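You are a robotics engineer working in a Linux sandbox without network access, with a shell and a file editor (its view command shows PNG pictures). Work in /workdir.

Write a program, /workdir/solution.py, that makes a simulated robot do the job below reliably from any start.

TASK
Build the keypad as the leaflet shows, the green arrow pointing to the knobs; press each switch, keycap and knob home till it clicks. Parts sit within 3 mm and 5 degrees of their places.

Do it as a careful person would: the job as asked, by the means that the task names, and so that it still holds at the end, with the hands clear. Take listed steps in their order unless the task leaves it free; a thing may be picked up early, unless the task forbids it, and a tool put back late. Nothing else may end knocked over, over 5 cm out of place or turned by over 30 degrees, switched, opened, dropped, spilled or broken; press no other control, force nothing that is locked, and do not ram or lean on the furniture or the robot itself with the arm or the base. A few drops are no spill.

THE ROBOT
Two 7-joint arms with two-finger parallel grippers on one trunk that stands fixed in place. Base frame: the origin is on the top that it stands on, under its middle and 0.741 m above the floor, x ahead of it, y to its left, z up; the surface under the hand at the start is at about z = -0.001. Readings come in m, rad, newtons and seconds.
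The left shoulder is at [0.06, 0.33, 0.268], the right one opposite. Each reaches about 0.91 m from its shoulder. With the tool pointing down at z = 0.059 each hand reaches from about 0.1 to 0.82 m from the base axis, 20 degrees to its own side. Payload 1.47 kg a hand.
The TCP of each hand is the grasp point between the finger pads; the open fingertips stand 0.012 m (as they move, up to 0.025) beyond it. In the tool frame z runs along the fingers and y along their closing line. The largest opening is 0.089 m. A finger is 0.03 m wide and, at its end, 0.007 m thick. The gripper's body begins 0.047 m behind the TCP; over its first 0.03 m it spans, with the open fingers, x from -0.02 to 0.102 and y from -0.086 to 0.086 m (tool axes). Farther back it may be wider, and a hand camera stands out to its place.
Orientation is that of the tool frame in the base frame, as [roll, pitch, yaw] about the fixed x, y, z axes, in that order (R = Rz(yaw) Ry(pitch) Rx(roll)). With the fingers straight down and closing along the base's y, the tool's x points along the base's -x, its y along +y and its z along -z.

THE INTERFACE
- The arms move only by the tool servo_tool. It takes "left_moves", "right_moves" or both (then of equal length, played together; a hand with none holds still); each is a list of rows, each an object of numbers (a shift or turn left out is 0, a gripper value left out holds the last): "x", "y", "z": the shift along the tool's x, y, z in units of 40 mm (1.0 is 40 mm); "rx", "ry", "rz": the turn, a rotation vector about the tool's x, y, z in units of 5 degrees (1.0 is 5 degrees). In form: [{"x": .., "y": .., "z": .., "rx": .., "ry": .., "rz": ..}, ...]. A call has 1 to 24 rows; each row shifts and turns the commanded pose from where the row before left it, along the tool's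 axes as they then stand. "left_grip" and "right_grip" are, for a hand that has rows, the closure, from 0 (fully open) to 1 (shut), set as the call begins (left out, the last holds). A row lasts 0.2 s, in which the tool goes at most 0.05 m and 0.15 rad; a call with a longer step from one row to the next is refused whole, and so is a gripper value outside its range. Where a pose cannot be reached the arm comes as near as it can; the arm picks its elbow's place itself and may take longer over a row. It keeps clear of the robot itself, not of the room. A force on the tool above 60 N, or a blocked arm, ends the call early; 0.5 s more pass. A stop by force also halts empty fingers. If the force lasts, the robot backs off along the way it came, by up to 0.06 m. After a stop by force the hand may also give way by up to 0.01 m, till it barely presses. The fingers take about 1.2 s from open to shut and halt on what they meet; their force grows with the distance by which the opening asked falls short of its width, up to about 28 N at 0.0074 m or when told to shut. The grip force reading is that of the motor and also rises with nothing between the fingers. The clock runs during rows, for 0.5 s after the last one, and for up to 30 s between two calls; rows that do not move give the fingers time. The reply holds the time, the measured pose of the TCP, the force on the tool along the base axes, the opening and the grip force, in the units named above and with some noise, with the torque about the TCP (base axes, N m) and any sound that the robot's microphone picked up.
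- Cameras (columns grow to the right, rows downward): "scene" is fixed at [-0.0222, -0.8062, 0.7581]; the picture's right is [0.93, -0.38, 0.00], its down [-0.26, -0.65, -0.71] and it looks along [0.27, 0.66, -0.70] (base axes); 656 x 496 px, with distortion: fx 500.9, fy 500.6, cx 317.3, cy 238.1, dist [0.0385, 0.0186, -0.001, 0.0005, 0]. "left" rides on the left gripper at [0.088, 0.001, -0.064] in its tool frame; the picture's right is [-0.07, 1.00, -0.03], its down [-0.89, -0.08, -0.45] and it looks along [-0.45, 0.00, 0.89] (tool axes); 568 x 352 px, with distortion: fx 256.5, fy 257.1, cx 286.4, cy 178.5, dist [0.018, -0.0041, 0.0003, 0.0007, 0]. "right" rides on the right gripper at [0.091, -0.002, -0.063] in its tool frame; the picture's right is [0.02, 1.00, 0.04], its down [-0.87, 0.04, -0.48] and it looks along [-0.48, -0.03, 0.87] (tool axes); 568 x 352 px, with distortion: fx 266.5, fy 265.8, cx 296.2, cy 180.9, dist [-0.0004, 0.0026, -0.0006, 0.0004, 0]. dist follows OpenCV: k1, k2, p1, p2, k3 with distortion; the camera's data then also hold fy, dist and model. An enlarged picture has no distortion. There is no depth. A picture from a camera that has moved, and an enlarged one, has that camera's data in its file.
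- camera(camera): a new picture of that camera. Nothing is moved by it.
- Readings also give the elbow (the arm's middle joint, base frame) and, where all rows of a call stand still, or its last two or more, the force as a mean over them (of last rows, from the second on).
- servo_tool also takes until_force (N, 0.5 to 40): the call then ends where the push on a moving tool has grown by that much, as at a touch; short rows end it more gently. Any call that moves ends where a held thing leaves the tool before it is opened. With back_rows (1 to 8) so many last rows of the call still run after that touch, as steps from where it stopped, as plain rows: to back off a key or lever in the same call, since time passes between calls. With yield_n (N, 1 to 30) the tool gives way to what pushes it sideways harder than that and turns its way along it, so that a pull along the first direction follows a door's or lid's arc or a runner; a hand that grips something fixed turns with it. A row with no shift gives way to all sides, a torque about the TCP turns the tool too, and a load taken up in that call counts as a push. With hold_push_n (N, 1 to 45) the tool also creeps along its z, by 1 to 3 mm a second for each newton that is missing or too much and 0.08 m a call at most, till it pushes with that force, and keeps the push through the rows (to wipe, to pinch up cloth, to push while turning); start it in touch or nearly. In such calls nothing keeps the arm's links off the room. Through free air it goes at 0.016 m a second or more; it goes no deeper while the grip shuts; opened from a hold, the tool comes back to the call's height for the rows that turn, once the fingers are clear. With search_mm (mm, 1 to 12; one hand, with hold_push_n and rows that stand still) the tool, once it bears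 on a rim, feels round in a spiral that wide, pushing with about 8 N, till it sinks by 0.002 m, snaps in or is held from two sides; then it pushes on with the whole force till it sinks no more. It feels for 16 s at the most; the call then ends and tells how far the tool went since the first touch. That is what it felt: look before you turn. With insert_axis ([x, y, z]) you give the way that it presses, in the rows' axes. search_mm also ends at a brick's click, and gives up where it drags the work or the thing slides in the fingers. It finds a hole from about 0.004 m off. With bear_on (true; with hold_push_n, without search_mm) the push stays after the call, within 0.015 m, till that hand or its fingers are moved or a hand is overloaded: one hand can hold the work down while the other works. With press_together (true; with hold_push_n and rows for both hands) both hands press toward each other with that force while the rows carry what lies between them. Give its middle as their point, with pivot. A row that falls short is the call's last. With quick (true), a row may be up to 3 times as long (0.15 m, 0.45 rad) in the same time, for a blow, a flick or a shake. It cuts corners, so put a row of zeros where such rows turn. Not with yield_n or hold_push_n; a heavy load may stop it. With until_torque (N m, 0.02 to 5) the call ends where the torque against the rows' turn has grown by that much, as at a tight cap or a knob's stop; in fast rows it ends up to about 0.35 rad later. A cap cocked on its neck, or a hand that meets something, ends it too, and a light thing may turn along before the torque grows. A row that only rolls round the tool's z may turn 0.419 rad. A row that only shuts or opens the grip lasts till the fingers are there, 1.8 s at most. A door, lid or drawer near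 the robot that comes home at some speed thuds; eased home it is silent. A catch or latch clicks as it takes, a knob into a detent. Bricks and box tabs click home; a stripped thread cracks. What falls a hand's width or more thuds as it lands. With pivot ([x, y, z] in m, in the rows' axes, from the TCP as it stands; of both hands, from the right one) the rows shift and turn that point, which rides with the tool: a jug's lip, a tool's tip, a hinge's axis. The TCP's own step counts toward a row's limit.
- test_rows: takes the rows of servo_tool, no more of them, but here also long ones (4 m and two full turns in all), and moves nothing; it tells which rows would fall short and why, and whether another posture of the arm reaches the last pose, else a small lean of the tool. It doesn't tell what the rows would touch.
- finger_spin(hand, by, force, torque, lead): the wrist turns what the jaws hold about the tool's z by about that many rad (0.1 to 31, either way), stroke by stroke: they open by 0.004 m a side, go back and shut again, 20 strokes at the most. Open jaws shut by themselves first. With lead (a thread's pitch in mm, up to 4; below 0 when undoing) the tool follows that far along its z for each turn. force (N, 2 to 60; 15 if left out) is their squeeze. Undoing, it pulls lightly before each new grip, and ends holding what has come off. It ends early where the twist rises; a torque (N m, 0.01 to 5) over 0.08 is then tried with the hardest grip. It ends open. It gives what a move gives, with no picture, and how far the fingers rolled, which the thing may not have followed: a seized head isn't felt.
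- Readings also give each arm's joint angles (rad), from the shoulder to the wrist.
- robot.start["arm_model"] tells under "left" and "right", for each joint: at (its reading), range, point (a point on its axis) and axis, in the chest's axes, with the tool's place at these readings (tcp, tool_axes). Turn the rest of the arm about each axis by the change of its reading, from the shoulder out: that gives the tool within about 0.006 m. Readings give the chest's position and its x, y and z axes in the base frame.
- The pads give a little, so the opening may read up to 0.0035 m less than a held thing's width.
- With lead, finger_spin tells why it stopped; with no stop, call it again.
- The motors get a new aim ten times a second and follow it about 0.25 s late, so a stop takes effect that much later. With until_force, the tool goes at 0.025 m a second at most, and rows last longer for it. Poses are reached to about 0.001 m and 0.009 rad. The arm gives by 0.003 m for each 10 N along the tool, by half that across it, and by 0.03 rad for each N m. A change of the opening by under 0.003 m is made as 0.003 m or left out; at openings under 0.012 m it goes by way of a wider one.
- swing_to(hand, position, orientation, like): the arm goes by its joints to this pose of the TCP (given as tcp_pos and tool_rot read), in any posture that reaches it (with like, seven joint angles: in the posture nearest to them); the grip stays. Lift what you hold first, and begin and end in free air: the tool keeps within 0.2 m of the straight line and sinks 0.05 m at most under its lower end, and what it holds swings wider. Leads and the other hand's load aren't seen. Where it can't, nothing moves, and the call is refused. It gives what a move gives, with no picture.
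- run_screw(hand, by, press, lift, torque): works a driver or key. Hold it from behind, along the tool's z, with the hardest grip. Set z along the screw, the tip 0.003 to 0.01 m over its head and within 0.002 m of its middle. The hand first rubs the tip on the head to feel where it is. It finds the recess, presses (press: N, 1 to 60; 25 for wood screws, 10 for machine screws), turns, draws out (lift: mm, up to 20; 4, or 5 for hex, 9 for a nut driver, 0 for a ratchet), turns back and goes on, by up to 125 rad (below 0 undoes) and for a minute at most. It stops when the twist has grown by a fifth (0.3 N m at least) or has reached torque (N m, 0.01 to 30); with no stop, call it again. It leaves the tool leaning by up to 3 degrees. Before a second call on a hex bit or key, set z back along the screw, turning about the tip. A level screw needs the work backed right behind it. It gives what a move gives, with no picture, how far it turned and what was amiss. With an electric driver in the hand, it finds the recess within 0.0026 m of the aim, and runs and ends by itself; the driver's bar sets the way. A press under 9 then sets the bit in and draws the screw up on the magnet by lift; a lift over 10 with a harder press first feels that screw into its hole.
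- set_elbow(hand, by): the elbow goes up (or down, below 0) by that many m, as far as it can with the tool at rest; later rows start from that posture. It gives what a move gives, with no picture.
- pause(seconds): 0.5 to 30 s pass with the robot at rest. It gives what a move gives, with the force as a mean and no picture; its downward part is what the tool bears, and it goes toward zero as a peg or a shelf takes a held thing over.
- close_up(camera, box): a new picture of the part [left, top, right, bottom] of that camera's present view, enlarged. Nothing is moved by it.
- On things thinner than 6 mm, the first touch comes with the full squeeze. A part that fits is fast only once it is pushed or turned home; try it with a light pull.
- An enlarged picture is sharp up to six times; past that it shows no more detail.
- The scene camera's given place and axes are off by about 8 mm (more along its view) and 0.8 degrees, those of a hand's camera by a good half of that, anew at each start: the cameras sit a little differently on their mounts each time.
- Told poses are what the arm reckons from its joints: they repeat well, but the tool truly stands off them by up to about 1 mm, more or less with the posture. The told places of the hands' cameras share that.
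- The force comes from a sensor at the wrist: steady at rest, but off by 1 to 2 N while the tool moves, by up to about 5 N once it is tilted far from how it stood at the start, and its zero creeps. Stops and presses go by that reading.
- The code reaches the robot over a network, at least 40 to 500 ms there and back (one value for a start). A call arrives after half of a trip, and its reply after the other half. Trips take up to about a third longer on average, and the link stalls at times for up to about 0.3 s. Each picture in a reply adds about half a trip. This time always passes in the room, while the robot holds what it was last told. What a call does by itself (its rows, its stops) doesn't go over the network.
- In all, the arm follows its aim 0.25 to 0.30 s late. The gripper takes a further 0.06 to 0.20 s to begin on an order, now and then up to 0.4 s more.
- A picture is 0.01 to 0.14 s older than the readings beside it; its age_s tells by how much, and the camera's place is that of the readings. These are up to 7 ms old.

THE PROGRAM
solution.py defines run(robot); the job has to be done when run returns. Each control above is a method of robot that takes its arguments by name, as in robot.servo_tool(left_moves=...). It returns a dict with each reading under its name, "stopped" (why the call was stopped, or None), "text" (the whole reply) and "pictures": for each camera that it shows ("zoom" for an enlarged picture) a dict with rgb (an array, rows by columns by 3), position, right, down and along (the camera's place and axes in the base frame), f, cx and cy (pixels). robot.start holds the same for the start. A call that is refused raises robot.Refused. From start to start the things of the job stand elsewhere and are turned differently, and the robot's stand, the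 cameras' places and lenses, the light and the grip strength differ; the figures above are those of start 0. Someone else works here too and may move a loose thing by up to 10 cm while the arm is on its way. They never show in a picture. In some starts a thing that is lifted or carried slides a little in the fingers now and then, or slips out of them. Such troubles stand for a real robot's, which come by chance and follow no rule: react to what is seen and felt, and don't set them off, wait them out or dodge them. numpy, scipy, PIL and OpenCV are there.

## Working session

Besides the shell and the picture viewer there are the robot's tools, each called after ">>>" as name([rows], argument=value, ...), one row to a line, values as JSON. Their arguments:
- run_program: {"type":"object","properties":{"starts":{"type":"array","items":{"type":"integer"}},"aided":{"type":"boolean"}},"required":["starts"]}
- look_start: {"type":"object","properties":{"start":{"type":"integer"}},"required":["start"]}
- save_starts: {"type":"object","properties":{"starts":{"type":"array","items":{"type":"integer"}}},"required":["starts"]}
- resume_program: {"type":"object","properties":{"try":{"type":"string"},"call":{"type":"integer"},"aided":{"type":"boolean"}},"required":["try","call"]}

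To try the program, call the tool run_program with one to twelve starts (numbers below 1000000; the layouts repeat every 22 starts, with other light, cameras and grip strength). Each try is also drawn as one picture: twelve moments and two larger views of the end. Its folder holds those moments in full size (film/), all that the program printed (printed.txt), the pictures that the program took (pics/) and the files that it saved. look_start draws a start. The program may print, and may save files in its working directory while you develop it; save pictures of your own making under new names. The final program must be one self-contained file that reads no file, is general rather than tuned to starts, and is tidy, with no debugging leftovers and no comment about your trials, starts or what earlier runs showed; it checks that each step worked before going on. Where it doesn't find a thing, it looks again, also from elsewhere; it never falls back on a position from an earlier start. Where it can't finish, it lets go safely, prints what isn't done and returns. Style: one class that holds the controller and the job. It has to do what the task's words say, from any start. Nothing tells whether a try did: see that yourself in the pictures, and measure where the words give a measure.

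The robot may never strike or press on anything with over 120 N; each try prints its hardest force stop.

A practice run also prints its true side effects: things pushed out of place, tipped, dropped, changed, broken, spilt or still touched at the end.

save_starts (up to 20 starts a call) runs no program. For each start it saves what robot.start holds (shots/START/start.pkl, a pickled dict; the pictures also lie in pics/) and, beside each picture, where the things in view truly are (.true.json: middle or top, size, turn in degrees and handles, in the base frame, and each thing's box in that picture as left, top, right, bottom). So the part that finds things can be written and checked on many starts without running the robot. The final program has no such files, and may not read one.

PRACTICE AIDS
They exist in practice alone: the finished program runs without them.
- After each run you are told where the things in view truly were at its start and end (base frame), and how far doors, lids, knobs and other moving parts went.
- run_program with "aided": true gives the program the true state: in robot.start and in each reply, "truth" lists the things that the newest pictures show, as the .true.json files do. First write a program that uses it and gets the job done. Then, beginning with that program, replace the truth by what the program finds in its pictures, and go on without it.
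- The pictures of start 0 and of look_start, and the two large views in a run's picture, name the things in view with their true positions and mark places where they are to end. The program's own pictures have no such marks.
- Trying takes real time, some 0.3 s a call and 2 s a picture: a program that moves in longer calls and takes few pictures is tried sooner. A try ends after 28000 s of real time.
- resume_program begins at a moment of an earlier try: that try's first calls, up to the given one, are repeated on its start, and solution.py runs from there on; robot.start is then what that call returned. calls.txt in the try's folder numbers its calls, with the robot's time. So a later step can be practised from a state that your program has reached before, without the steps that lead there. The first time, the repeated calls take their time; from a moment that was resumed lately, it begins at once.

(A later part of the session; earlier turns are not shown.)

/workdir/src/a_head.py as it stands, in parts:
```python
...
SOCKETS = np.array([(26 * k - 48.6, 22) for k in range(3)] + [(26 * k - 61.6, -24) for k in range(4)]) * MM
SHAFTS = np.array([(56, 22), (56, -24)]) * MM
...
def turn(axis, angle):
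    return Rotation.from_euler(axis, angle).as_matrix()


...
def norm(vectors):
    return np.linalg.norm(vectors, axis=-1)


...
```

>>> run_program(starts=[4422,4423,4424,4425,4426,4427,4428,4429,4430,4431,4432])

```text
start 4422: the program ran to its end; ended at 1695 s after 1163 calls; force stops 0; side effects: none; picture: runs/034_start4422/film.png
truly, at the start (base frame, m): keypad case middle [0.093, -0.158, 0.017], turned -72.0 degrees; key switch middle [0.289, -0.05, 0.008], turned 49.0 degrees; purple keycap middle [0.362, -0.185, 0.006], turned -117.0 degrees; key switch middle [0.422, 0.284, 0.008], turned -129.0 degrees; green keycap middle [0.416, -0.093, 0.006], turned -91.0 degrees; key switch middle [0.427, 0.137, 0.008], turned -163.0 degrees; key switch middle [0.335, -0.026, 0.008], turned 14.0 degrees; yellow keycap middle [0.297, -0.107, 0.006], turned -147.0 degrees; key switch middle [0.416, -0.049, 0.008], turned 111.0 degrees; key switch middle [0.471, 0.214, 0.008], turned 114.0 degrees; white keycap middle [0.308, -0.152, 0.006], turned 24.0 degrees; key switch middle [0.175, 0.046, 0.008], turned 46.0 degrees; black keycap middle [0.449, -0.343, 0.006], turned -163.0 degrees; brass knob middle [0.374, -0.347, 0.008], turned -63.0 degrees; leaflet middle [0.582, -0.061, 0.138], turned -93.0 degrees
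truly, at the end (base frame, m): keypad case middle [0.092, -0.157, 0.017], turned -72.0 degrees; purple keycap middle [0.098, -0.107, 0.034], turned -162.0 degrees; key switch middle [0.075, -0.179, 0.025], turned -163.0 degrees; green keycap middle [0.106, -0.13, 0.034], turned -72.0 degrees; key switch middle [0.098, -0.107, 0.025], turned -72.0 degrees; blue keycap middle [0.113, -0.153, 0.034], turned -162.0 degrees; key switch middle [0.113, -0.153, 0.025], turned 18.0 degrees; yellow keycap middle [0.053, -0.108, 0.034], turned -162.0 degrees; key switch middle [0.106, -0.13, 0.025], turned -162.0 degrees; red keycap middle [0.06, -0.132, 0.034], turned 18.0 degrees; key switch middle [0.068, -0.155, 0.025], turned 19.0 degrees; white keycap middle [0.068, -0.155, 0.034], turned 108.0 degrees; black keycap middle [0.075, -0.179, 0.034], turned 18.0 degrees; brass knob middle [0.129, -0.201, 0.032], turned 32.0 degrees; brass knob middle [0.087, -0.214, 0.032], turned -104.0 degrees
Trying again: a part slipped out of the left hand.
Trying again: the switch does not lie as it was seen.
Trying again: a part slipped out of the left hand.
Trying again: a part slipped out of the left hand.
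Trying again: the switch could not be taken where it was seen.
Trying again: the switch did not go in.
Trying again: the red did not go in.
Trying again: the knob did not go in.
The keypad is built.

start 4423: the program ran to its end; ended at 970 s after 525 calls; force stops 0; side effects: none; picture: runs/034_start4423/film.png
truly, at the start (base frame, m): keypad case middle [0.219, 0.15, 0.009], turned -104.0 degrees; key switch middle [0.335, 0.132, -0.001], turned -3.0 degrees; purple keycap middle [0.37, -0.002, -0.002], turned -34.0 degrees; key switch middle [0.433, 0.214, -0.001], turned 137.0 degrees; green keycap middle [0.205, 0.022, -0.002], turned -2.0 degrees; key switch middle [0.499, 0.332, -0.001], turned -55.0 degrees; black keycap middle [0.396, -0.194, -0.002], turned -4.0 degrees; key switch middle [0.253, 0.337, -0.001], turned -89.0 degrees; yellow keycap middle [0.295, -0.002, -0.002], turned 130.0 degrees; key switch middle [0.307, 0.235, -0.001], turned 10.0 degrees; white keycap middle [0.529, -0.193, -0.002], turned 174.0 degrees; key switch middle [0.39, 0.219, -0.001], turned -112.0 degrees; red keycap middle [0.375, -0.123, -0.002], turned 175.0 degrees; key switch middle [0.36, 0.052, -0.001], turned -78.0 degrees; blue keycap middle [0.174, -0.185, -0.002], turned 142.0 degrees; brass knob middle [0.27, -0.107, -0.001], turned -160.0 degrees
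truly, at the end (base frame, m): keypad case middle [0.219, 0.15, 0.009], turned -104.0 degrees; key switch middle [0.245, 0.166, 0.017], turned -14.0 degrees; purple keycap middle [0.252, 0.191, 0.027], turned -14.0 degrees; key switch middle [0.205, 0.19, 0.017], turned 166.0 degrees; green keycap middle [0.245, 0.166, 0.027], turned -104.0 degrees; key switch middle [0.192, 0.14, 0.017], turned -14.0 degrees; black keycap middle [0.239, 0.141, 0.027], turned -15.0 degrees; yellow keycap middle [0.211, 0.215, 0.027], turned 165.0 degrees; key switch middle [0.198, 0.165, 0.017], turned 76.0 degrees; white keycap middle [0.205, 0.19, 0.027], turned 166.0 degrees; key switch middle [0.239, 0.141, 0.017], turned -104.0 degrees; red keycap middle [0.198, 0.165, 0.027], turned 166.0 degrees; key switch middle [0.252, 0.191, 0.017], turned -105.0 degrees; blue keycap middle [0.192, 0.14, 0.027], turned 165.0 degrees; brass knob middle [0.182, 0.103, 0.025], turned -148.0 degrees; brass knob middle [0.226, 0.091, 0.025], turned 105.0 degrees
The keypad is built.

start 4424: the program ran to its end; ended at 883 s after 631 calls; force stops 0; side effects: none; picture: runs/034_start4424/film.png
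truly, at the start (base frame, m): keypad case middle [0.181, 0.074, 0.016], turned -10.0 degrees; key switch middle [0.411, 0.144, 0.006], turned 36.0 degrees; black keycap middle [0.336, -0.02, 0.005], turned 102.0 degrees; key switch middle [0.249, 0.521, 0.006], turned -69.0 degrees; green keycap middle [0.281, -0.063, 0.005], turned 136.0 degrees; key switch middle [0.314, 0.168, 0.006], turned 64.0 degrees; white keycap middle [0.342, -0.171, 0.005], turned -82.0 degrees; key switch middle [0.339, 0.066, 0.006], turned 33.0 degrees; yellow keycap middle [0.384, -0.007, 0.005], turned 82.0 degrees; key switch middle [0.304, 0.127, 0.006], turned 51.0 degrees; purple keycap middle [0.38, -0.122, 0.005], turned -49.0 degrees; key switch middle [0.171, 0.22, 0.006], turned 53.0 degrees; blue keycap middle [0.284, -0.124, 0.005], turned -143.0 degrees; key switch middle [0.372, 0.158, 0.006], turned 5.0 degrees; red keycap middle [0.258, -0.314, 0.005], turned -111.0 degrees; brass knob middle [0.463, -0.277, 0.006], turned -156.0 degrees
truly, at the end (base frame, m): keypad case middle [0.181, 0.075, 0.016], turned -10.0 degrees; key switch middle [0.168, 0.053, 0.024], turned 80.0 degrees; black keycap middle [0.138, 0.104, 0.034], turned 170.0 degrees; key switch middle [0.193, 0.049, 0.024], turned -100.0 degrees; green keycap middle [0.164, 0.1, 0.034], turned -10.0 degrees; key switch middle [0.189, 0.095, 0.024], turned 80.0 degrees; white keycap middle [0.189, 0.095, 0.034], turned -100.0 degrees; key switch middle [0.138, 0.104, 0.024], turned 80.0 degrees; yellow keycap middle [0.118, 0.062, 0.034], turned 79.0 degrees; key switch middle [0.118, 0.062, 0.024], turned 80.0 degrees; purple keycap middle [0.143, 0.058, 0.034], turned -10.0 degrees; blue keycap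 middle [0.168, 0.053, 0.034], turned 169.0 degrees; key switch middle [0.143, 0.058, 0.024], turned -10.0 degrees; red keycap middle [0.193, 0.049, 0.034], turned -100.0 degrees; brass knob middle [0.231, 0.042, 0.032], turned -150.0 degrees; brass knob middle [0.239, 0.086, 0.032], turned 110.0 degrees
Trying again: a part slipped out of the right hand.
The keypad is built.

start 4425: the program ran to its end; ended at 726 s after 555 calls; force stops 0; side effects: none; picture: runs/034_start4425/film.png
truly, at the start (base frame, m): keypad case middle [0.196, 0.063, 0.016], turned 81.0 degrees; key switch middle [0.203, 0.178, 0.007], turned -134.0 degrees; black keycap middle [0.306, -0.063, 0.005], turned 150.0 degrees; key switch middle [0.195, 0.313, 0.007], turned -6.0 degrees; green keycap middle [0.428, 0.08, 0.005], turned -122.0 degrees; key switch middle [0.367, 0.124, 0.007], turned 101.0 degrees; key switch middle [0.444, 0.404, 0.007], turned 7.0 degrees; yellow keycap middle [0.386, -0.148, 0.005], turned 3.0 degrees; key switch middle [0.414, 0.145, 0.007], turned 155.0 degrees; blue keycap middle [0.363, 0.032, 0.005], turned -9.0 degrees; key switch middle [0.408, 0.437, 0.007], turned -140.0 degrees; white keycap middle [0.287, 0.129, 0.005], turned -92.0 degrees; key switch middle [0.287, 0.035, 0.007], turned -91.0 degrees; red keycap middle [0.327, 0.23, 0.005], turned -147.0 degrees; brass knob middle [0.325, -0.26, 0.007], turned -50.0 degrees; brass knob middle [0.228, -0.101, 0.007], turned 56.0 degrees
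truly, at the end (base frame, m): keypad case middle [0.196, 0.063, 0.016], turned 81.0 degrees; black keycap middle [0.167, 0.019, 0.034], turned 171.0 degrees; green keycap middle [0.171, 0.044, 0.034], turned 81.0 degrees; key switch middle [0.171, 0.044, 0.024], turned 81.0 degrees; purple keycap middle [0.175, 0.069, 0.034], turned -99.0 degrees; key switch middle [0.209, 0.0, 0.024], turned -9.0 degrees; key switch middle [0.175, 0.069, 0.024], turned 171.0 degrees; blue keycap middle [0.214, 0.025, 0.034], turned -9.0 degrees; key switch middle [0.167, 0.019, 0.024], turned -99.0 degrees; white keycap middle [0.218, 0.05, 0.034], turned -99.0 degrees; key switch middle [0.222, 0.075, 0.024], turned -99.0 degrees; red keycap middle [0.222, 0.075, 0.034], turned -99.0 degrees; brass knob middle [0.228, 0.113, 0.032], turned -39.0 degrees; brass knob middle [0.183, 0.12, 0.032], turned 61.0 degrees
Trying again: the switch could not be taken where it was seen.
Trying again: a part slipped out of the right hand.
The keypad is built.

start 4426: the program ran to its end; ended at 950 s after 651 calls; force stops 0; side effects: none; picture: runs/034_start4426/film.png
truly, at the start (base frame, m): keypad case middle [0.36, -0.145, 0.012], turned -67.0 degrees; key switch middle [0.368, 0.041, 0.003], turned 162.0 degrees; blue keycap middle [0.398, -0.367, 0.001], turned 62.0 degrees; key switch middle [0.183, 0.268, 0.003], turned 176.0 degrees; green keycap middle [0.202, -0.098, 0.001], turned -167.0 degrees; key switch middle [0.412, 0.002, 0.003], turned -74.0 degrees; purple keycap middle [0.518, -0.372, 0.001], turned 156.0 degrees; key switch middle [0.431, 0.052, 0.003], turned -64.0 degrees; yellow keycap middle [0.3, -0.323, 0.001], turned 97.0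 degrees; key switch middle [0.342, -0.022, 0.003], turned -69.0 degrees; red keycap middle [0.386, -0.292, 0.001], turned -100.0 degrees; key switch middle [0.226, 0.115, 0.003], turned -137.0 degrees; white keycap middle [0.313, 0.016, 0.001], turned 15.0 degrees; key switch middle [0.1, 0.168, 0.003], turned 0.0 degrees; black keycap middle [0.492, -0.275, 0.001], turned 107.0 degrees; brass knob middle [0.261, -0.214, 0.003], turned -90.0 degrees
truly, at the end (base frame, m): keypad case middle [0.361, -0.145, 0.012], turned -67.0 degrees; key switch middle [0.316, -0.099, 0.02], turned -157.0 degrees; blue keycap middle [0.362, -0.093, 0.03], turned 23.0 degrees; key switch middle [0.336, -0.145, 0.02], turned 113.0 degrees; green keycap middle [0.372, -0.116, 0.03], turned -67.0 degrees; key switch middle [0.372, -0.116, 0.02], turned -156.0 degrees; purple keycap middle [0.382, -0.14, 0.03], turned 113.0 degrees; key switch middle [0.382, -0.14, 0.02], turned -67.0 degrees; yellow keycap middle [0.316, -0.099, 0.03], turned 114.0 degrees; key switch middle [0.362, -0.093, 0.02], turned -67.0 degrees; red keycap middle [0.326, -0.122, 0.03], turned -67.0 degrees; key switch middle [0.326, -0.122, 0.02], turned -67.0 degrees; white keycap middle [0.336, -0.145, 0.03], turned 23.0 degrees; key switch middle [0.346, -0.169, 0.02], turned 23.0 degrees; black keycap middle [0.346, -0.169, 0.03], turned 113.0 degrees; brass knob middle [0.36, -0.204, 0.028], turned -81.0 degrees
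Trying again: the switch could not be taken where it was seen.
The keypad is built.

start 4427: the program ran to its end; ended at 741 s after 605 calls; force stops 0; side effects: none; picture: runs/034_start4427/film.png
truly, at the start (base frame, m): keypad case middle [0.232, -0.102, 0.01], turned 3.0 degrees; key switch middle [0.251, 0.227, 0.0], turned -168.0 degrees; purple keycap middle [0.387, -0.062, -0.001], turned -57.0 degrees; key switch middle [0.392, -0.105, 0.0], turned 50.0 degrees; green keycap middle [0.232, -0.231, -0.001], turned 165.0 degrees; key switch middle [0.124, 0.006, 0.0], turned -178.0 degrees; black keycap middle [0.357, -0.467, -0.001], turned -48.0 degrees; key switch middle [0.401, -0.218, 0.0], turned 77.0 degrees; yellow keycap middle [0.294, -0.193, -0.001], turned 121.0 degrees; key switch middle [0.251, 0.28, 0.0], turned -32.0 degrees; white keycap middle [0.34, -0.197, -0.001], turned 44.0 degrees; key switch middle [0.104, 0.072, 0.0], turned 151.0 degrees; red keycap middle [0.388, -0.014, -0.001], turned -52.0 degrees; key switch middle [0.138, 0.251, 0.0], turned 170.0 degrees; blue keycap middle [0.447, -0.369, -0.001], turned 43.0 degrees; brass knob middle [0.337, 0.036, 0.0], turned 157.0 degrees
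truly, at the end (base frame, m): keypad case middle [0.232, -0.101, 0.01], turned 2.0 degrees; key switch middle [0.223, -0.124, 0.017], turned -178.0 degrees; purple keycap middle [0.185, -0.082, 0.027], turned -88.0 degrees; key switch middle [0.234, -0.08, 0.017], turned 92.0 degrees; green keycap middle [0.209, -0.081, 0.027], turned 2.0 degrees; black keycap middle [0.234, -0.08, 0.027], turned 2.0 degrees; key switch middle [0.185, -0.082, 0.017], turned 93.0 degrees; yellow keycap middle [0.174, -0.126, 0.027], turned 92.0 degrees; key switch middle [0.199, -0.125, 0.017], turned -88.0 degrees; white keycap middle [0.199, -0.125, 0.027], turned 2.0 degrees; key switch middle [0.174, -0.126, 0.017], turned 92.0 degrees; red keycap middle [0.223, -0.124, 0.027], turned 3.0 degrees; key switch middle [0.248, -0.123, 0.017], turned -178.0 degrees; blue keycap middle [0.248, -0.123, 0.027], turned 2.0 degrees; brass knob middle [0.284, -0.078, 0.025], turned 157.0 degrees; brass knob middle [0.286, -0.121, 0.025], turned -6.0 degrees
The keypad is built.

start 4428: the program ran to its end; ended at 766 s after 522 calls; force stops 0; side effects: none; picture: runs/034_start4428/film.png
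truly, at the start (base frame, m): keypad case middle [0.339, 0.11, 0.017], turned -92.0 degrees; key switch middle [0.383, 0.492, 0.007], turned 50.0 degrees; black keycap middle [0.25, -0.041, 0.006], turned 94.0 degrees; key switch middle [0.161, 0.019, 0.007], turned 39.0 degrees; green keycap middle [0.312, -0.088, 0.006], turned 18.0 degrees; key switch middle [0.128, 0.149, 0.007], turned 91.0 degrees; white keycap middle [0.263, -0.215, 0.006], turned 2.0 degrees; key switch middle [0.38, 0.337, 0.007], turned 171.0 degrees; yellow keycap middle [0.207, 0.016, 0.006], turned -162.0 degrees; key switch middle [0.331, 0.281, 0.007], turned 120.0 degrees; purple keycap middle [0.446, -0.168, 0.006], turned 95.0 degrees; key switch middle [0.379, 0.281, 0.007], turned -133.0 degrees; blue keycap middle [0.185, -0.112, 0.006], turned 35.0 degrees; key switch middle [0.367, 0.426, 0.007], turned -47.0 degrees; red keycap middle [0.31, 0.231, 0.006], turned 80.0 degrees; brass knob middle [0.431, -0.24, 0.007], turned -103.0 degrees
truly, at the end (base frame, m): keypad case middle [0.339, 0.111, 0.017], turned -92.0 degrees; key switch middle [0.362, 0.158, 0.025], turned 88.0 degrees; black keycap middle [0.362, 0.158, 0.035], turned 88.0 degrees; green keycap middle [0.361, 0.132, 0.035], turned -92.0 degrees; white keycap middle [0.36, 0.107, 0.035], turned 88.0 degrees; key switch middle [0.314, 0.095, 0.025], turned 178.0 degrees; yellow keycap middle [0.317, 0.172, 0.035], turned -92.0 degrees; purple keycap middle [0.316, 0.146, 0.035], turned 88.0 degrees; key switch middle [0.315, 0.121, 0.025], turned 178.0 degrees; blue keycap middle [0.315, 0.121, 0.035], turned 88.0 degrees; key switch middle [0.317, 0.172, 0.025], turned -2.0 degrees; red keycap middle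 [0.314, 0.095, 0.035], turned 88.0 degrees; brass knob middle [0.359, 0.055, 0.033], turned -107.0 degrees; brass knob middle [0.313, 0.056, 0.033], turned 56.0 degrees; leaflet middle [0.539, 0.151, 0.14], turned -83.0 degrees
Trying again: the red could not be taken where it was seen.
The keypad is built.

start 4429: the program ran to its end; ended at 1041 s after 615 calls; force stops 0; side effects: none; picture: runs/034_start4429/film.png
truly, at the start (base frame, m): keypad case middle [0.136, 0.03, 0.013], turned -65.0 degrees; key switch middle [0.041, 0.16, 0.003], turned -33.0 degrees; black keycap middle [0.332, -0.323, 0.002], turned 3.0 degrees; key switch middle [0.096, 0.205, 0.003], turned 32.0 degrees; green keycap middle [0.328, -0.379, 0.002], turned 122.0 degrees; key switch middle [0.214, 0.094, 0.003], turned -80.0 degrees; purple keycap middle [0.339, -0.247, 0.002], turned 119.0 degrees; key switch middle [0.138, 0.369, 0.003], turned 121.0 degrees; yellow keycap middle [0.271, 0.045, 0.002], turned 69.0 degrees; key switch middle [0.328, 0.109, 0.003], turned -87.0 degrees; blue keycap middle [0.254, -0.042, 0.002], turned -165.0 degrees; key switch middle [0.363, 0.287, 0.003], turned 71.0 degrees; white keycap middle [0.278, -0.075, 0.002], turned 65.0 degrees; key switch middle [0.226, 0.381, 0.003], turned -45.0 degrees; red keycap middle [0.244, -0.101, 0.002], turned -76.0 degrees; brass knob middle [0.277, -0.158, 0.003], turned -17.0 degrees
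truly, at the end (base frame, m): keypad case middle [0.136, 0.03, 0.013], turned -65.0 degrees; black keycap middle [0.136, 0.082, 0.031], turned 24.0 degrees; green keycap middle [0.147, 0.059, 0.031], turned -65.0 degrees; purple keycap middle [0.157, 0.036, 0.031], turned 114.0 degrees; key switch middle [0.121, 0.005, 0.021], turned 25.0 degrees; yellow keycap middle [0.089, 0.075, 0.031], turned 25.0 degrees; key switch middle [0.089, 0.075, 0.021], turned -155.0 degrees; blue keycap middle [0.1, 0.052, 0.031], turned 24.0 degrees; key switch middle [0.147, 0.059, 0.021], turned 24.0 degrees; white keycap middle [0.111, 0.029, 0.031], turned 24.0 degrees; red keycap middle [0.121, 0.005, 0.031], turned -155.0 degrees; brass knob middle [0.179, -0.011, 0.029], turned -3.0 degrees; brass knob middle [0.137, -0.03, 0.029], turned -88.0 degrees; leaflet middle [0.521, -0.035, 0.132], turned -77.0 degrees
Trying again: a part slipped out of the right hand.
Trying again: the switch did not go in.
Trying again: a part slipped out of the right hand.
The keypad is built.

start 4430: the program ran to its end; ended at 734 s after 475 calls; force stops 0; side effects: none; picture: runs/034_start4430/film.png
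truly, at the start (base frame, m): keypad case middle [0.321, -0.002, 0.014], turned 72.0 degrees; key switch middle [0.455, 0.31, 0.005], turned -76.0 degrees; purple keycap middle [0.198, -0.088, 0.004], turned 7.0 degrees; key switch middle [0.216, 0.132, 0.005], turned -35.0 degrees; green keycap middle [0.269, 0.221, 0.004], turned 65.0 degrees; key switch middle [0.182, 0.264, 0.005], turned -76.0 degrees; red keycap middle [0.364, -0.299, 0.004], turned -133.0 degrees; key switch middle [0.381, -0.137, 0.005], turned -54.0 degrees; yellow keycap middle [0.43, 0.028, 0.004], turned -61.0 degrees; key switch middle [0.391, 0.456, 0.005], turned 4.0 degrees; black keycap middle [0.306, -0.199, 0.004], turned -45.0 degrees; key switch middle [0.315, 0.144, 0.005], turned -109.0 degrees; blue keycap middle [0.465, -0.231, 0.004], turned -58.0 degrees; key switch middle [0.258, 0.161, 0.005], turned -125.0 degrees; white keycap middle [0.382, 0.129, 0.004], turned 17.0 degrees; brass knob middle [0.224, -0.191, 0.005], turned 56.0 degrees
truly, at the end (base frame, m): keypad case middle [0.32, -0.001, 0.014], turned 71.0 degrees; key switch middle [0.338, -0.017, 0.022], turned -109.0 degrees; purple keycap middle [0.286, -0.037, 0.031], turned 71.0 degrees; key switch middle [0.322, -0.062, 0.022], turned -19.0 degrees; green keycap middle [0.294, -0.014, 0.031], turned 71.0 degrees; key switch middle [0.346, 0.006, 0.022], turned -19.0 degrees; red keycap middle [0.302, 0.009, 0.031], turned -109.0 degrees; key switch middle [0.302, 0.009, 0.022], turned -19.0 degrees; yellow keycap middle [0.322, -0.062, 0.031], turned -109.0 degrees; key switch middle [0.286, -0.037, 0.022], turned -19.0 degrees; black keycap middle [0.33, -0.039, 0.031], turned -19.0 degrees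; key switch middle [0.294, -0.014, 0.022], turned -109.0 degrees; blue keycap middle [0.338, -0.017, 0.031], turned -19.0 degrees; white keycap middle [0.346, 0.006, 0.031], turned -19.0 degrees; brass knob middle [0.318, 0.055, 0.029], turned 55.0 degrees; brass knob middle [0.358, 0.041, 0.029], turned 149.0 degrees
The keypad is built.

start 4431: the program ran to its end; ended at 807 s after 557 calls; force stops 0; side effects: none; picture: runs/034_start4431/film.png
truly, at the start (base frame, m): keypad case middle [0.27, -0.06, 0.014], turned -1.0 degrees; key switch middle [0.309, 0.065, 0.004], turned 36.0 degrees; purple keycap middle [0.25, -0.19, 0.003], turned 10.0 degrees; key switch middle [0.21, 0.398, 0.004], turned -77.0 degrees; green keycap middle [0.392, 0.122, 0.003], turned -24.0 degrees; key switch middle [0.466, 0.214, 0.004], turned 16.0 degrees; black keycap middle [0.284, -0.385, 0.003], turned 94.0 degrees; key switch middle [0.489, 0.169, 0.004], turned -85.0 degrees; yellow keycap middle [0.274, -0.222, 0.003], turned 58.0 degrees; key switch middle [0.243, 0.072, 0.004], turned 56.0 degrees; white keycap middle [0.156, -0.477, 0.003], turned -94.0 degrees; key switch middle [0.373, 0.2, 0.004], turned 84.0 degrees; red keycap middle [0.178, -0.235, 0.003], turned -106.0 degrees; key switch middle [0.42, 0.153, 0.004], turned -14.0 degrees; blue keycap middle [0.324, -0.152, 0.003], turned 95.0 degrees; brass knob middle [0.181, -0.299, 0.004], turned -64.0 degrees
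truly, at the end (base frame, m): keypad case middle [0.27, -0.06, 0.014], turned 0.0 degrees; key switch middle [0.21, -0.083, 0.022], turned 0.0 degrees; purple keycap middle [0.223, -0.038, 0.032], turned -1.0 degrees; green keycap middle [0.248, -0.038, 0.032], turned 0.0 degrees; key switch middle [0.273, -0.039, 0.022], turned 89.0 degrees; black keycap middle [0.273, -0.039, 0.032], turned 180.0 degrees; key switch middle [0.286, -0.083, 0.022], turned 179.0 degrees; yellow keycap middle [0.21, -0.083, 0.032], turned 89.0 degrees; white keycap middle [0.235, -0.083, 0.032], turned 0.0 degrees; key switch middle [0.223, -0.038, 0.022], turned 90.0 degrees; red keycap middle [0.26, -0.083, 0.032], turned 180.0 degrees; key switch middle [0.26, -0.083, 0.022], turned -91.0 degrees; blue keycap middle [0.286, -0.083, 0.032], turned 179.0 degrees; brass knob middle [0.324, -0.083, 0.029], turned 158.0 degrees; brass knob middle [0.324, -0.039, 0.029], turned 166.0 degrees; leaflet middle [0.515, -0.087, 0.12], turned -95.0 degrees
Trying again: the switch could not be taken where it was seen.
Trying again: a part slipped out of the right hand.
The keypad is built.

start 4432: the program ran to its end; ended at 728 s after 527 calls; force stops 0; side effects: none; picture: runs/034_start4432/film.png
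truly, at the start (base frame, m): keypad case middle [0.301, -0.034, 0.015], turned -12.0 degrees; key switch middle [0.127, 0.15, 0.006], turned 45.0 degrees; purple keycap middle [0.284, -0.27, 0.004], turned 67.0 degrees; key switch middle [0.111, 0.206, 0.006], turned 101.0 degrees; green keycap middle [0.222, 0.102, 0.004], turned 96.0 degrees; key switch middle [0.223, 0.062, 0.006], turned 88.0 degrees; black keycap middle [0.094, -0.209, 0.004], turned 42.0 degrees; key switch middle [0.33, -0.149, 0.006], turned 157.0 degrees; yellow keycap middle [0.298, 0.093, 0.004], turned 75.0 degrees; key switch middle [0.44, 0.316, 0.006], turned -93.0 degrees; white keycap middle [0.288, -0.17, 0.004], turned -21.0 degrees; key switch middle [0.186, 0.382, 0.006], turned -112.0 degrees; red keycap middle [0.232, -0.227, 0.004], turned 104.0 degrees; key switch middle [0.263, 0.083, 0.006], turned -86.0 degrees; blue keycap middle [0.379, -0.181, 0.004], turned -21.0 degrees; brass knob middle [0.429, -0.267, 0.006], turned 53.0 degrees
truly, at the end (base frame, m): keypad case middle [0.301, -0.033, 0.015], turned -13.0 degrees; purple keycap middle [0.261, -0.002, 0.033], turned 77.0 degrees; key switch middle [0.287, -0.053, 0.023], turned 167.0 degrees; green keycap middle [0.285, -0.008, 0.033], turned -13.0 degrees; key switch middle [0.309, -0.013, 0.023], turned 77.0 degrees; black keycap middle [0.309, -0.013, 0.033], turned 167.0 degrees; yellow keycap middle [0.239, -0.042, 0.033], turned 77.0 degrees; key switch middle [0.261, -0.002, 0.023], turned -103.0 degrees; white keycap middle [0.263, -0.047, 0.033], turned -13.0 degrees; key switch middle [0.311, -0.058, 0.023], turned -103.0 degrees; red keycap middle [0.287, -0.053, 0.033], turned 77.0 degrees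; blue keycap middle [0.311, -0.058, 0.033], turned -13.0 degrees; brass knob middle [0.357, -0.024, 0.03], turned 65.0 degrees; brass knob middle [0.348, -0.067, 0.03], turned -10.0 degrees; leaflet middle [0.57, -0.019, 0.136], turned -97.0 degrees
The keypad is built.
```

```bash
cd /workdir && python dev/verify.py 034 | sort; cat > /tmp/m.py <<'E'
exec(open('/workdir/dev/lib.py').read())
# true end places from the run's reply: case x,y,z,yaw ; caps in leaflet order x,y,z,yaw ; knobs x,y,z
N=None
D={4422:((92,-157,17,-72),[(98,-107,34,-162),(106,-130,34,-72),(113,-153,34,-162),(53,-108,34,-162),(60,-132,34,18),(68,-155,34,108),(75,-179,34,18)],[(129,-201,32),(87,-214,32)]),
4423:((219,150,9,-104),[(252,191,27,-14),(245,166,27,-104),(239,141,27,-15),(211,215,27,165),(205,190,27,166),(198,165,27,166),(192,140,27,165)],[(182,103,25),(226,91,25)]),
4424:((181,75,16,-10),[(138,104,34,170),(164,100,34,-10),(189,95,34,-100),(118,62,34,79),(143,58,34,-10),(168,53,34,169),(193,49,34,-100)],[(231,42,32),(239,86,32)]),
4425:((196,63,16,81),[(167,19,34,171),(171,44,34,81),(175,69,34,-99),N,(214,25,34,-9),(218,50,34,-99),(222,75,34,-99)],[(228,113,32),(183,120,32)]),
4426:((361,-145,12,-67),[(362,-93,30,23),(372,-116,30,-67),(382,-140,30,113),(316,-99,30,114),(326,-122,30,-67),(336,-145,30,23),(346,-169,30,113)],[(360,-204,28)]),
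4427:((232,-101,10,2),[(185,-82,27,-88),(209,-81,27,2),(234,-80,27,2),(174,-126,27,92),(199,-125,27,2),(223,-124,27,3),(248,-123,27,2)],[(284,-78,25),(286,-121,25)]),
4428:((339,111,17,-92),[(362,158,35,88),(361,132,35,-92),(360,107,35,88),(317,172,35,-92),(316,146,35,88),(315,121,35,88),(314,95,35,88)],[(359,55,33),(313,56,33)]),
4429:((136,30,13,-65),[(136,82,31,24),(147,59,31,-65),(157,36,31,114),(89,75,31,25),(100,52,31,24),(111,29,31,24),(121,5,31,-155)],[(179,-11,29),(137,-30,29)]),
4430:((320,-1,14,71),[(286,-37,31,71),(294,-14,31,71),(302,9,31,-109),(322,-62,31,-109),(330,-39,31,-19),(338,-17,31,-19),(346,6,31,-19)],[(318,55,29),(358,41,29)]),
4431:((270,-60,14,0),[(223,-38,32,-1),(248,-38,32,0),(273,-39,32,180),(210,-83,32,89),(235,-83,32,0),(260,-83,32,180),(286,-83,32,179)],[(324,-83,29),(324,-39,29)]),
4432:((301,-33,15,-13),[(261,-2,33,77),(285,-8,33,-13),(309,-13,33,167),(239,-42,33,77),(263,-47,33,-13),(287,-53,33,77),(311,-58,33,-13)],[(357,-24,30),(348,-67,30)])}
for k,(c,caps,kn) in D.items():
    R=turn('z',np.radians(c[3]))[:2,:2]; idx=[i for i,p in enumerate(caps) if p]; A=np.array([caps[i] for i in idx],float)
    L=(A[:,:2]-c[:2])@R; S=SOCKETS[idx]*1000; s=(L*S).sum()/(S*S).sum(); K=(np.array(kn)[:,:2]-c[:2])@R
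    print(k,'scale %.3f'%s,'cap err %.1f'%norm(L-s*S).max(),'knob err %.1f'%cdist(K,s*SHAFTS*1000).min(1).max(),'yaw err',abs((A[:,3]-c[3]+45)%90-45).max(),'green',caps[1][3]-c[3],'dz',set(A[:,2]-c[2]),set(np.array(kn)[:,2]-c[2]))
E
python /tmp/m.py
```

```text
034_start4422 ['purple', 'green', 'blue', 'yellow', 'red', 'white', 'black']
034_start4424 ['black', 'green', 'white', 'yellow', 'purple', 'blue', 'red']
034_start4425 ['black', 'green', 'purple', 'yellow', 'blue', 'white', 'red']
034_start4426 ['blue', 'green', 'purple', 'yellow', 'red', 'white', 'black']
034_start4427 ['purple', 'green', 'black', 'yellow', 'white', 'red', 'blue']
034_start4428 ['black', 'green', 'white', 'yellow', 'purple', 'blue', 'red']
034_start4430 ['purple', 'green', 'red', 'yellow', 'black', 'blue', 'white']
034_start4431 ['purple', 'green', 'black', 'yellow', 'white', 'red', 'blue']
034_start4432 ['purple', 'green', 'black', 'yellow', 'white', 'red', 'blue']
4422 scale 0.948 cap err 0.8 knob err 0.8 yaw err 0.0 green 0 dz {np.float64(17.0)} {np.int64(15)}
4423 scale 0.987 cap err 0.6 knob err 1.1 yaw err 1.0 green 0 dz {np.float64(18.0)} {np.int64(16)}
4424 scale 0.972 cap err 1.1 knob err 0.9 yaw err 1.0 green 0 dz {np.float64(18.0)} {np.int64(16)}
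4425 scale 0.986 cap err 0.7 knob err 1.0 yaw err 0.0 green 0 dz {np.float64(18.0)} {np.int64(16)}
4426 scale 0.974 cap err 0.6 knob err 0.9 yaw err 1.0 green 0 dz {np.float64(18.0)} {np.int64(16)}
4427 scale 0.953 cap err 0.8 knob err 1.0 yaw err 1.0 green 0 dz {np.float64(17.0)} {np.int64(15)}
4428 scale 0.982 cap err 1.1 knob err 1.0 yaw err 0.0 green 0 dz {np.float64(18.0)} {np.int64(16)}
4429 scale 0.982 cap err 0.8 knob err 0.9 yaw err 1.0 green 0 dz {np.float64(18.0)} {np.int64(16)}
4430 scale 0.924 cap err 0.5 knob err 0.6 yaw err 0.0 green 0 dz {np.float64(17.0)} {np.int64(15)}
4431 scale 0.972 cap err 0.7 knob err 0.6 yaw err 1.0 green 0 dz {np.float64(18.0)} {np.int64(15)}
4432 scale 0.946 cap err 0.6 knob err 0.7 yaw err 0.0 green 0 dz {np.float64(18.0)} {np.int64(15)}
```

View /workdir/view/verify034.png

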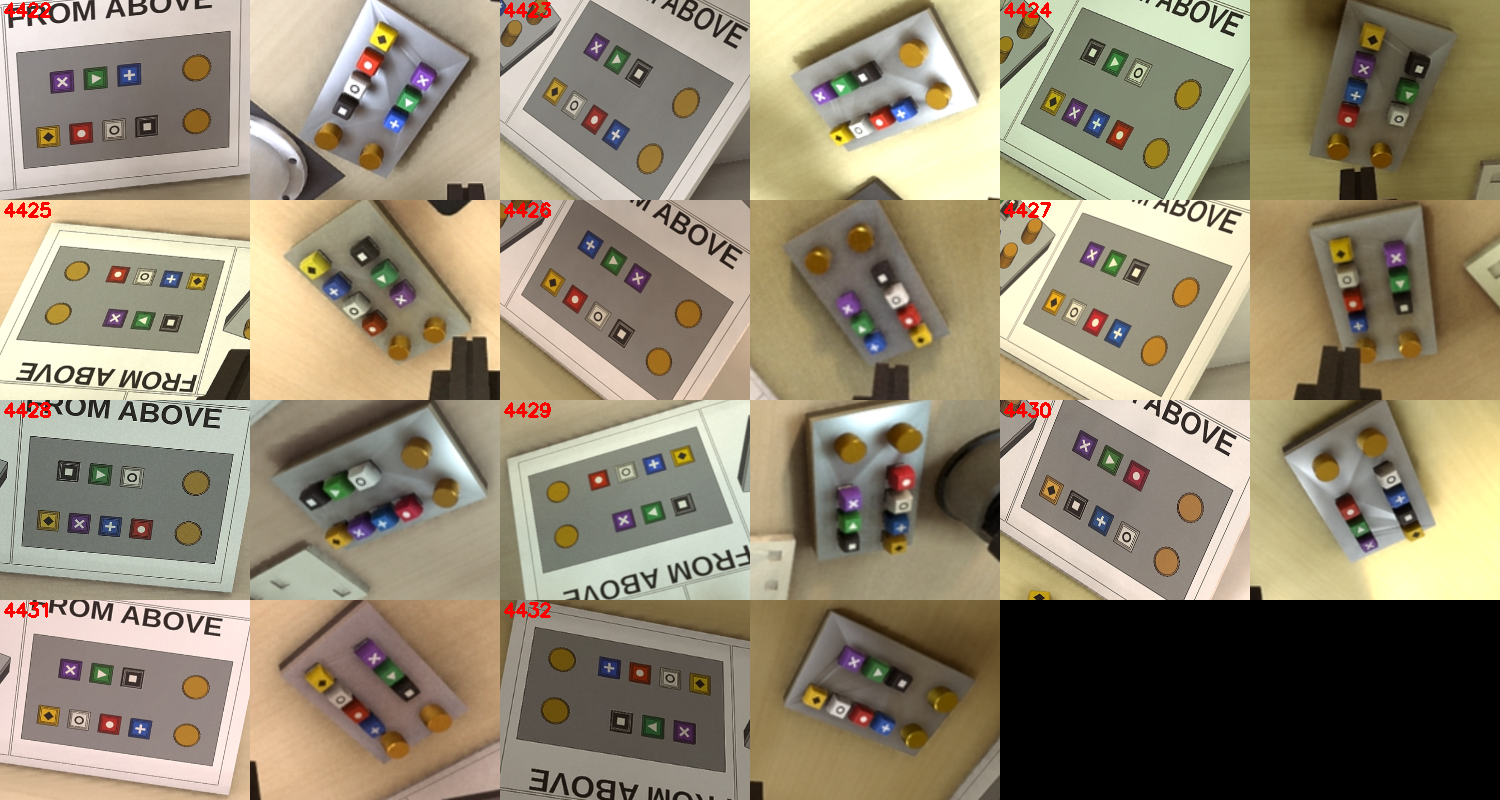

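View /workdir/runs/034_start4422/film.png

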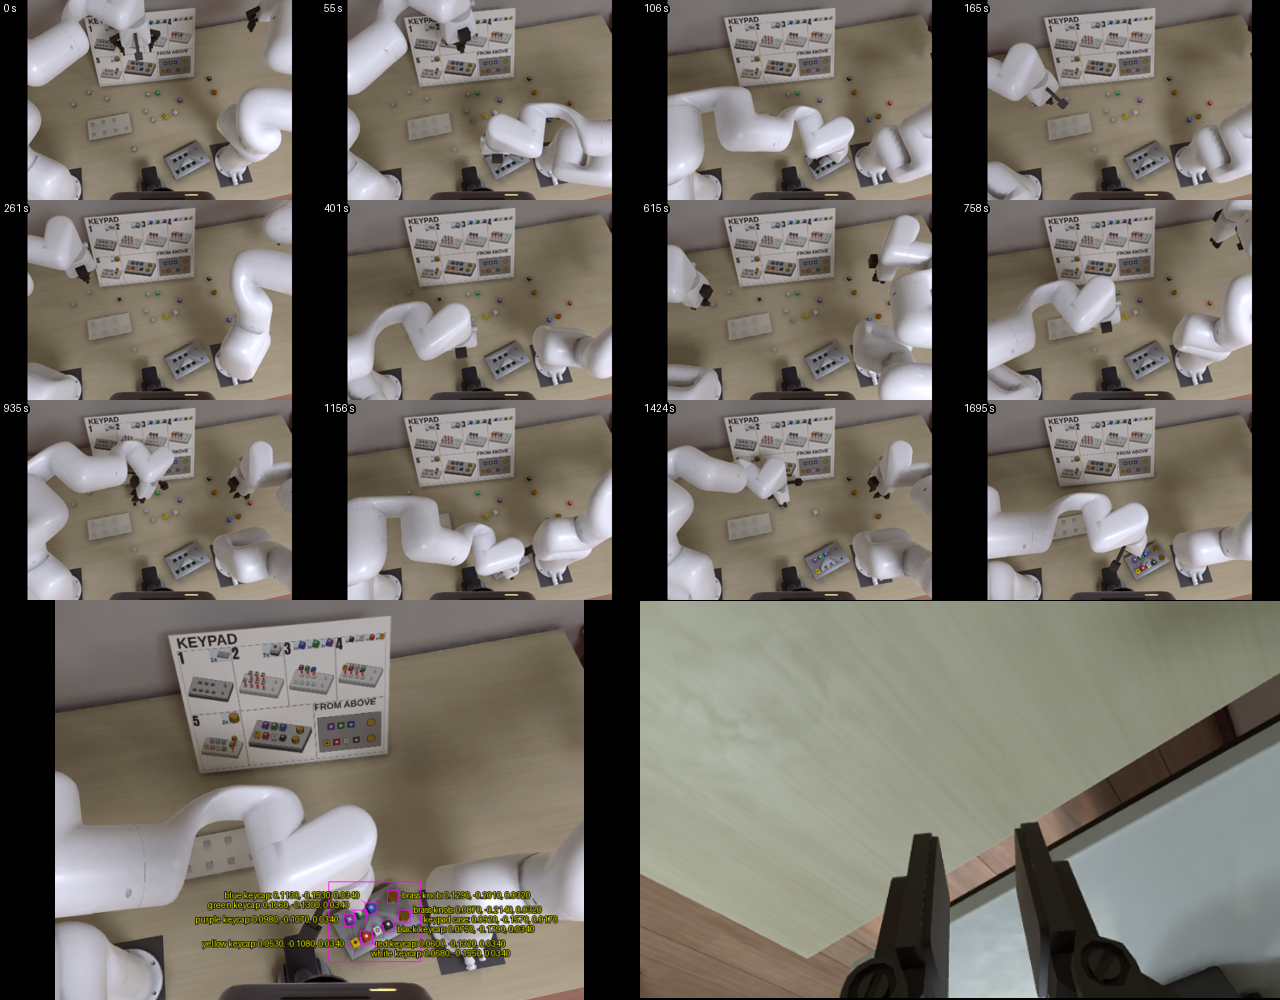

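```bash
cd /workdir && cmp solution.py runs/034_start4432/solution.py && echo same; grep -nE "open\(|pickle|json|truth|imread|imwrite|TODO|debug|sleep|\bstart [0-9]|trial|earlier run" solution.py; grep -nE "^(import|from|class) |print\(" solution.py; sed -n 1,14p solution.py; grep -nE "^\s*# [^-]|  # " solution.py | cut -c1-150; cat runs/034_*/printed.txt | sort | uniq -c
```

```text
same
9:import contextlib
10:import itertools
11:from collections import Counter
12:from types import SimpleNamespace as Item
14:import cv2
15:import numpy as np
16:from scipy.optimize import least_squares, linear_sum_assignment
17:from scipy.spatial import ConvexHull
18:from scipy.spatial.distance import cdist
19:from scipy.spatial.transform import Rotation
979:class KeypadJob:
1950:                print(f"Trying again: {setback}.")
2001:            print(f"Stopped: {trouble}. Not fitted: {', '.join(undone) or 'nothing'}.")
2003:            print("The keypad is built.")
"""Builds the keypad: seven switches, then two rows of keycaps as the leaflet shows, then two knobs.

The program reads the leaflet, calibrates each hand's camera on the empty case and looks for the parts. It then
takes one part after another, lines it up over its seat by sight and presses it till the click is heard.

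Lengths are in metres in the base frame. The shapes of the parts are given at nominal size and are
multiplied by the scale that is measured on the case.
"""
import contextlib
import itertools
from collections import Counter
from types import SimpleNamespace as Item

import cv2
26:# The case, in its own frame: origin in the middle of the plate, x toward the knobs.
27:# The sockets are listed in the order in which the leaflet caps them.
144:# Printed colours of the keys and knobs, relative to the grey of the printed case.
149:# The leaflet's frame: origin in the middle of its foot, x to the reader's right, y away from the reader.
207:# A shape is a set of convex solids and of closed lines that show on them, with its origin in the middle
208:# of its foot. A body is a shape with a place, axes and a scale.
264:# A spot on each part's top (distance from the middle along the diagonals and height, in mm) and its tint.
268:# Spots all over a switch, which is dark below its flange and light above.
457:# How high over the plate the foot of a part is once it has clicked home.
459:# By how many degrees a part that has fallen over may lie tipped.
703:# A hand's pose is (x, y, z, yaw, tilt): the place of its fingertips, the direction in which its camera
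704:# stands out, and how far the fingertips are swung to that side from pointing straight down.
715:ARM_GIVE = np.array([0.15, 0.15, 0.35]) * MM  # for each newton
718:# Balls that cover the right shoulder, upper arm, forearm, wrist and tool: x, y, z in the link's frame, and the radius.
719:# The left arm is the mirror image of the right.
729:# The index of the first ball of the elbow, the forearm, the wrist and the fingers.
731:# Rods that cover the trunk and the arms' pedestals: both ends and the radius.
964:# How high over a part's foot the fingertips take it, and how wide it is there.
967:# Ways to take a standing part: the hand's tilt in degrees, how many mm the fingertips are ahead of it, and a cost.
971:# A part that is taken with more tilt than this is set down elsewhere and taken anew.
973:# A part that is nearer than this to its home has found the way in.
975:# The hand tips a fallen part by this much before it sets it down; the part drops the rest of the way onto its foot.
993:        self.table, self.scale = -0.005, 0.96  # guesses, till both have been measured on the case
1009:    # ------------------------------------------------------------ moving
1041:                # The loss is felt late, so the part lies some way back.
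1169:        # An arm that begins too near something may stay so only while it sets out.
1239:    # ------------------------------------------------------------ looking
1343:    # ------------------------------------------------------------ the case
1454:    # ------------------------------------------------------------ the loose parts
1547:    # ------------------------------------------------------------ choosing how to hold a part
1562:                # A fingertip whose lower corner lies beside the part can reach farther down.
1625:    # ------------------------------------------------------------ picking and putting down
1737:            # The picture tells a small change of range or pitch less surely than the grasp did.
1776:    # ------------------------------------------------------------ fitting
1802:        # An arm that pushes down spreads away from its shoulder, which would drag the case along.
1888:        # A part that is down and bears the hardest push has clicked before.
1938:    # ------------------------------------------------------------ the job
     11 The keypad is built.
      3 Trying again: a part slipped out of the left hand.
      5 Trying again: a part slipped out of the right hand.
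      1 Trying again: the knob did not go in.
      1 Trying again: the red could not be taken where it was seen.
      1 Trying again: the red did not go in.
      4 Trying again: the switch could not be taken where it was seen.
      2 Trying again: the switch did not go in.
      1 Trying again: the switch does not lie as it was seen.
```

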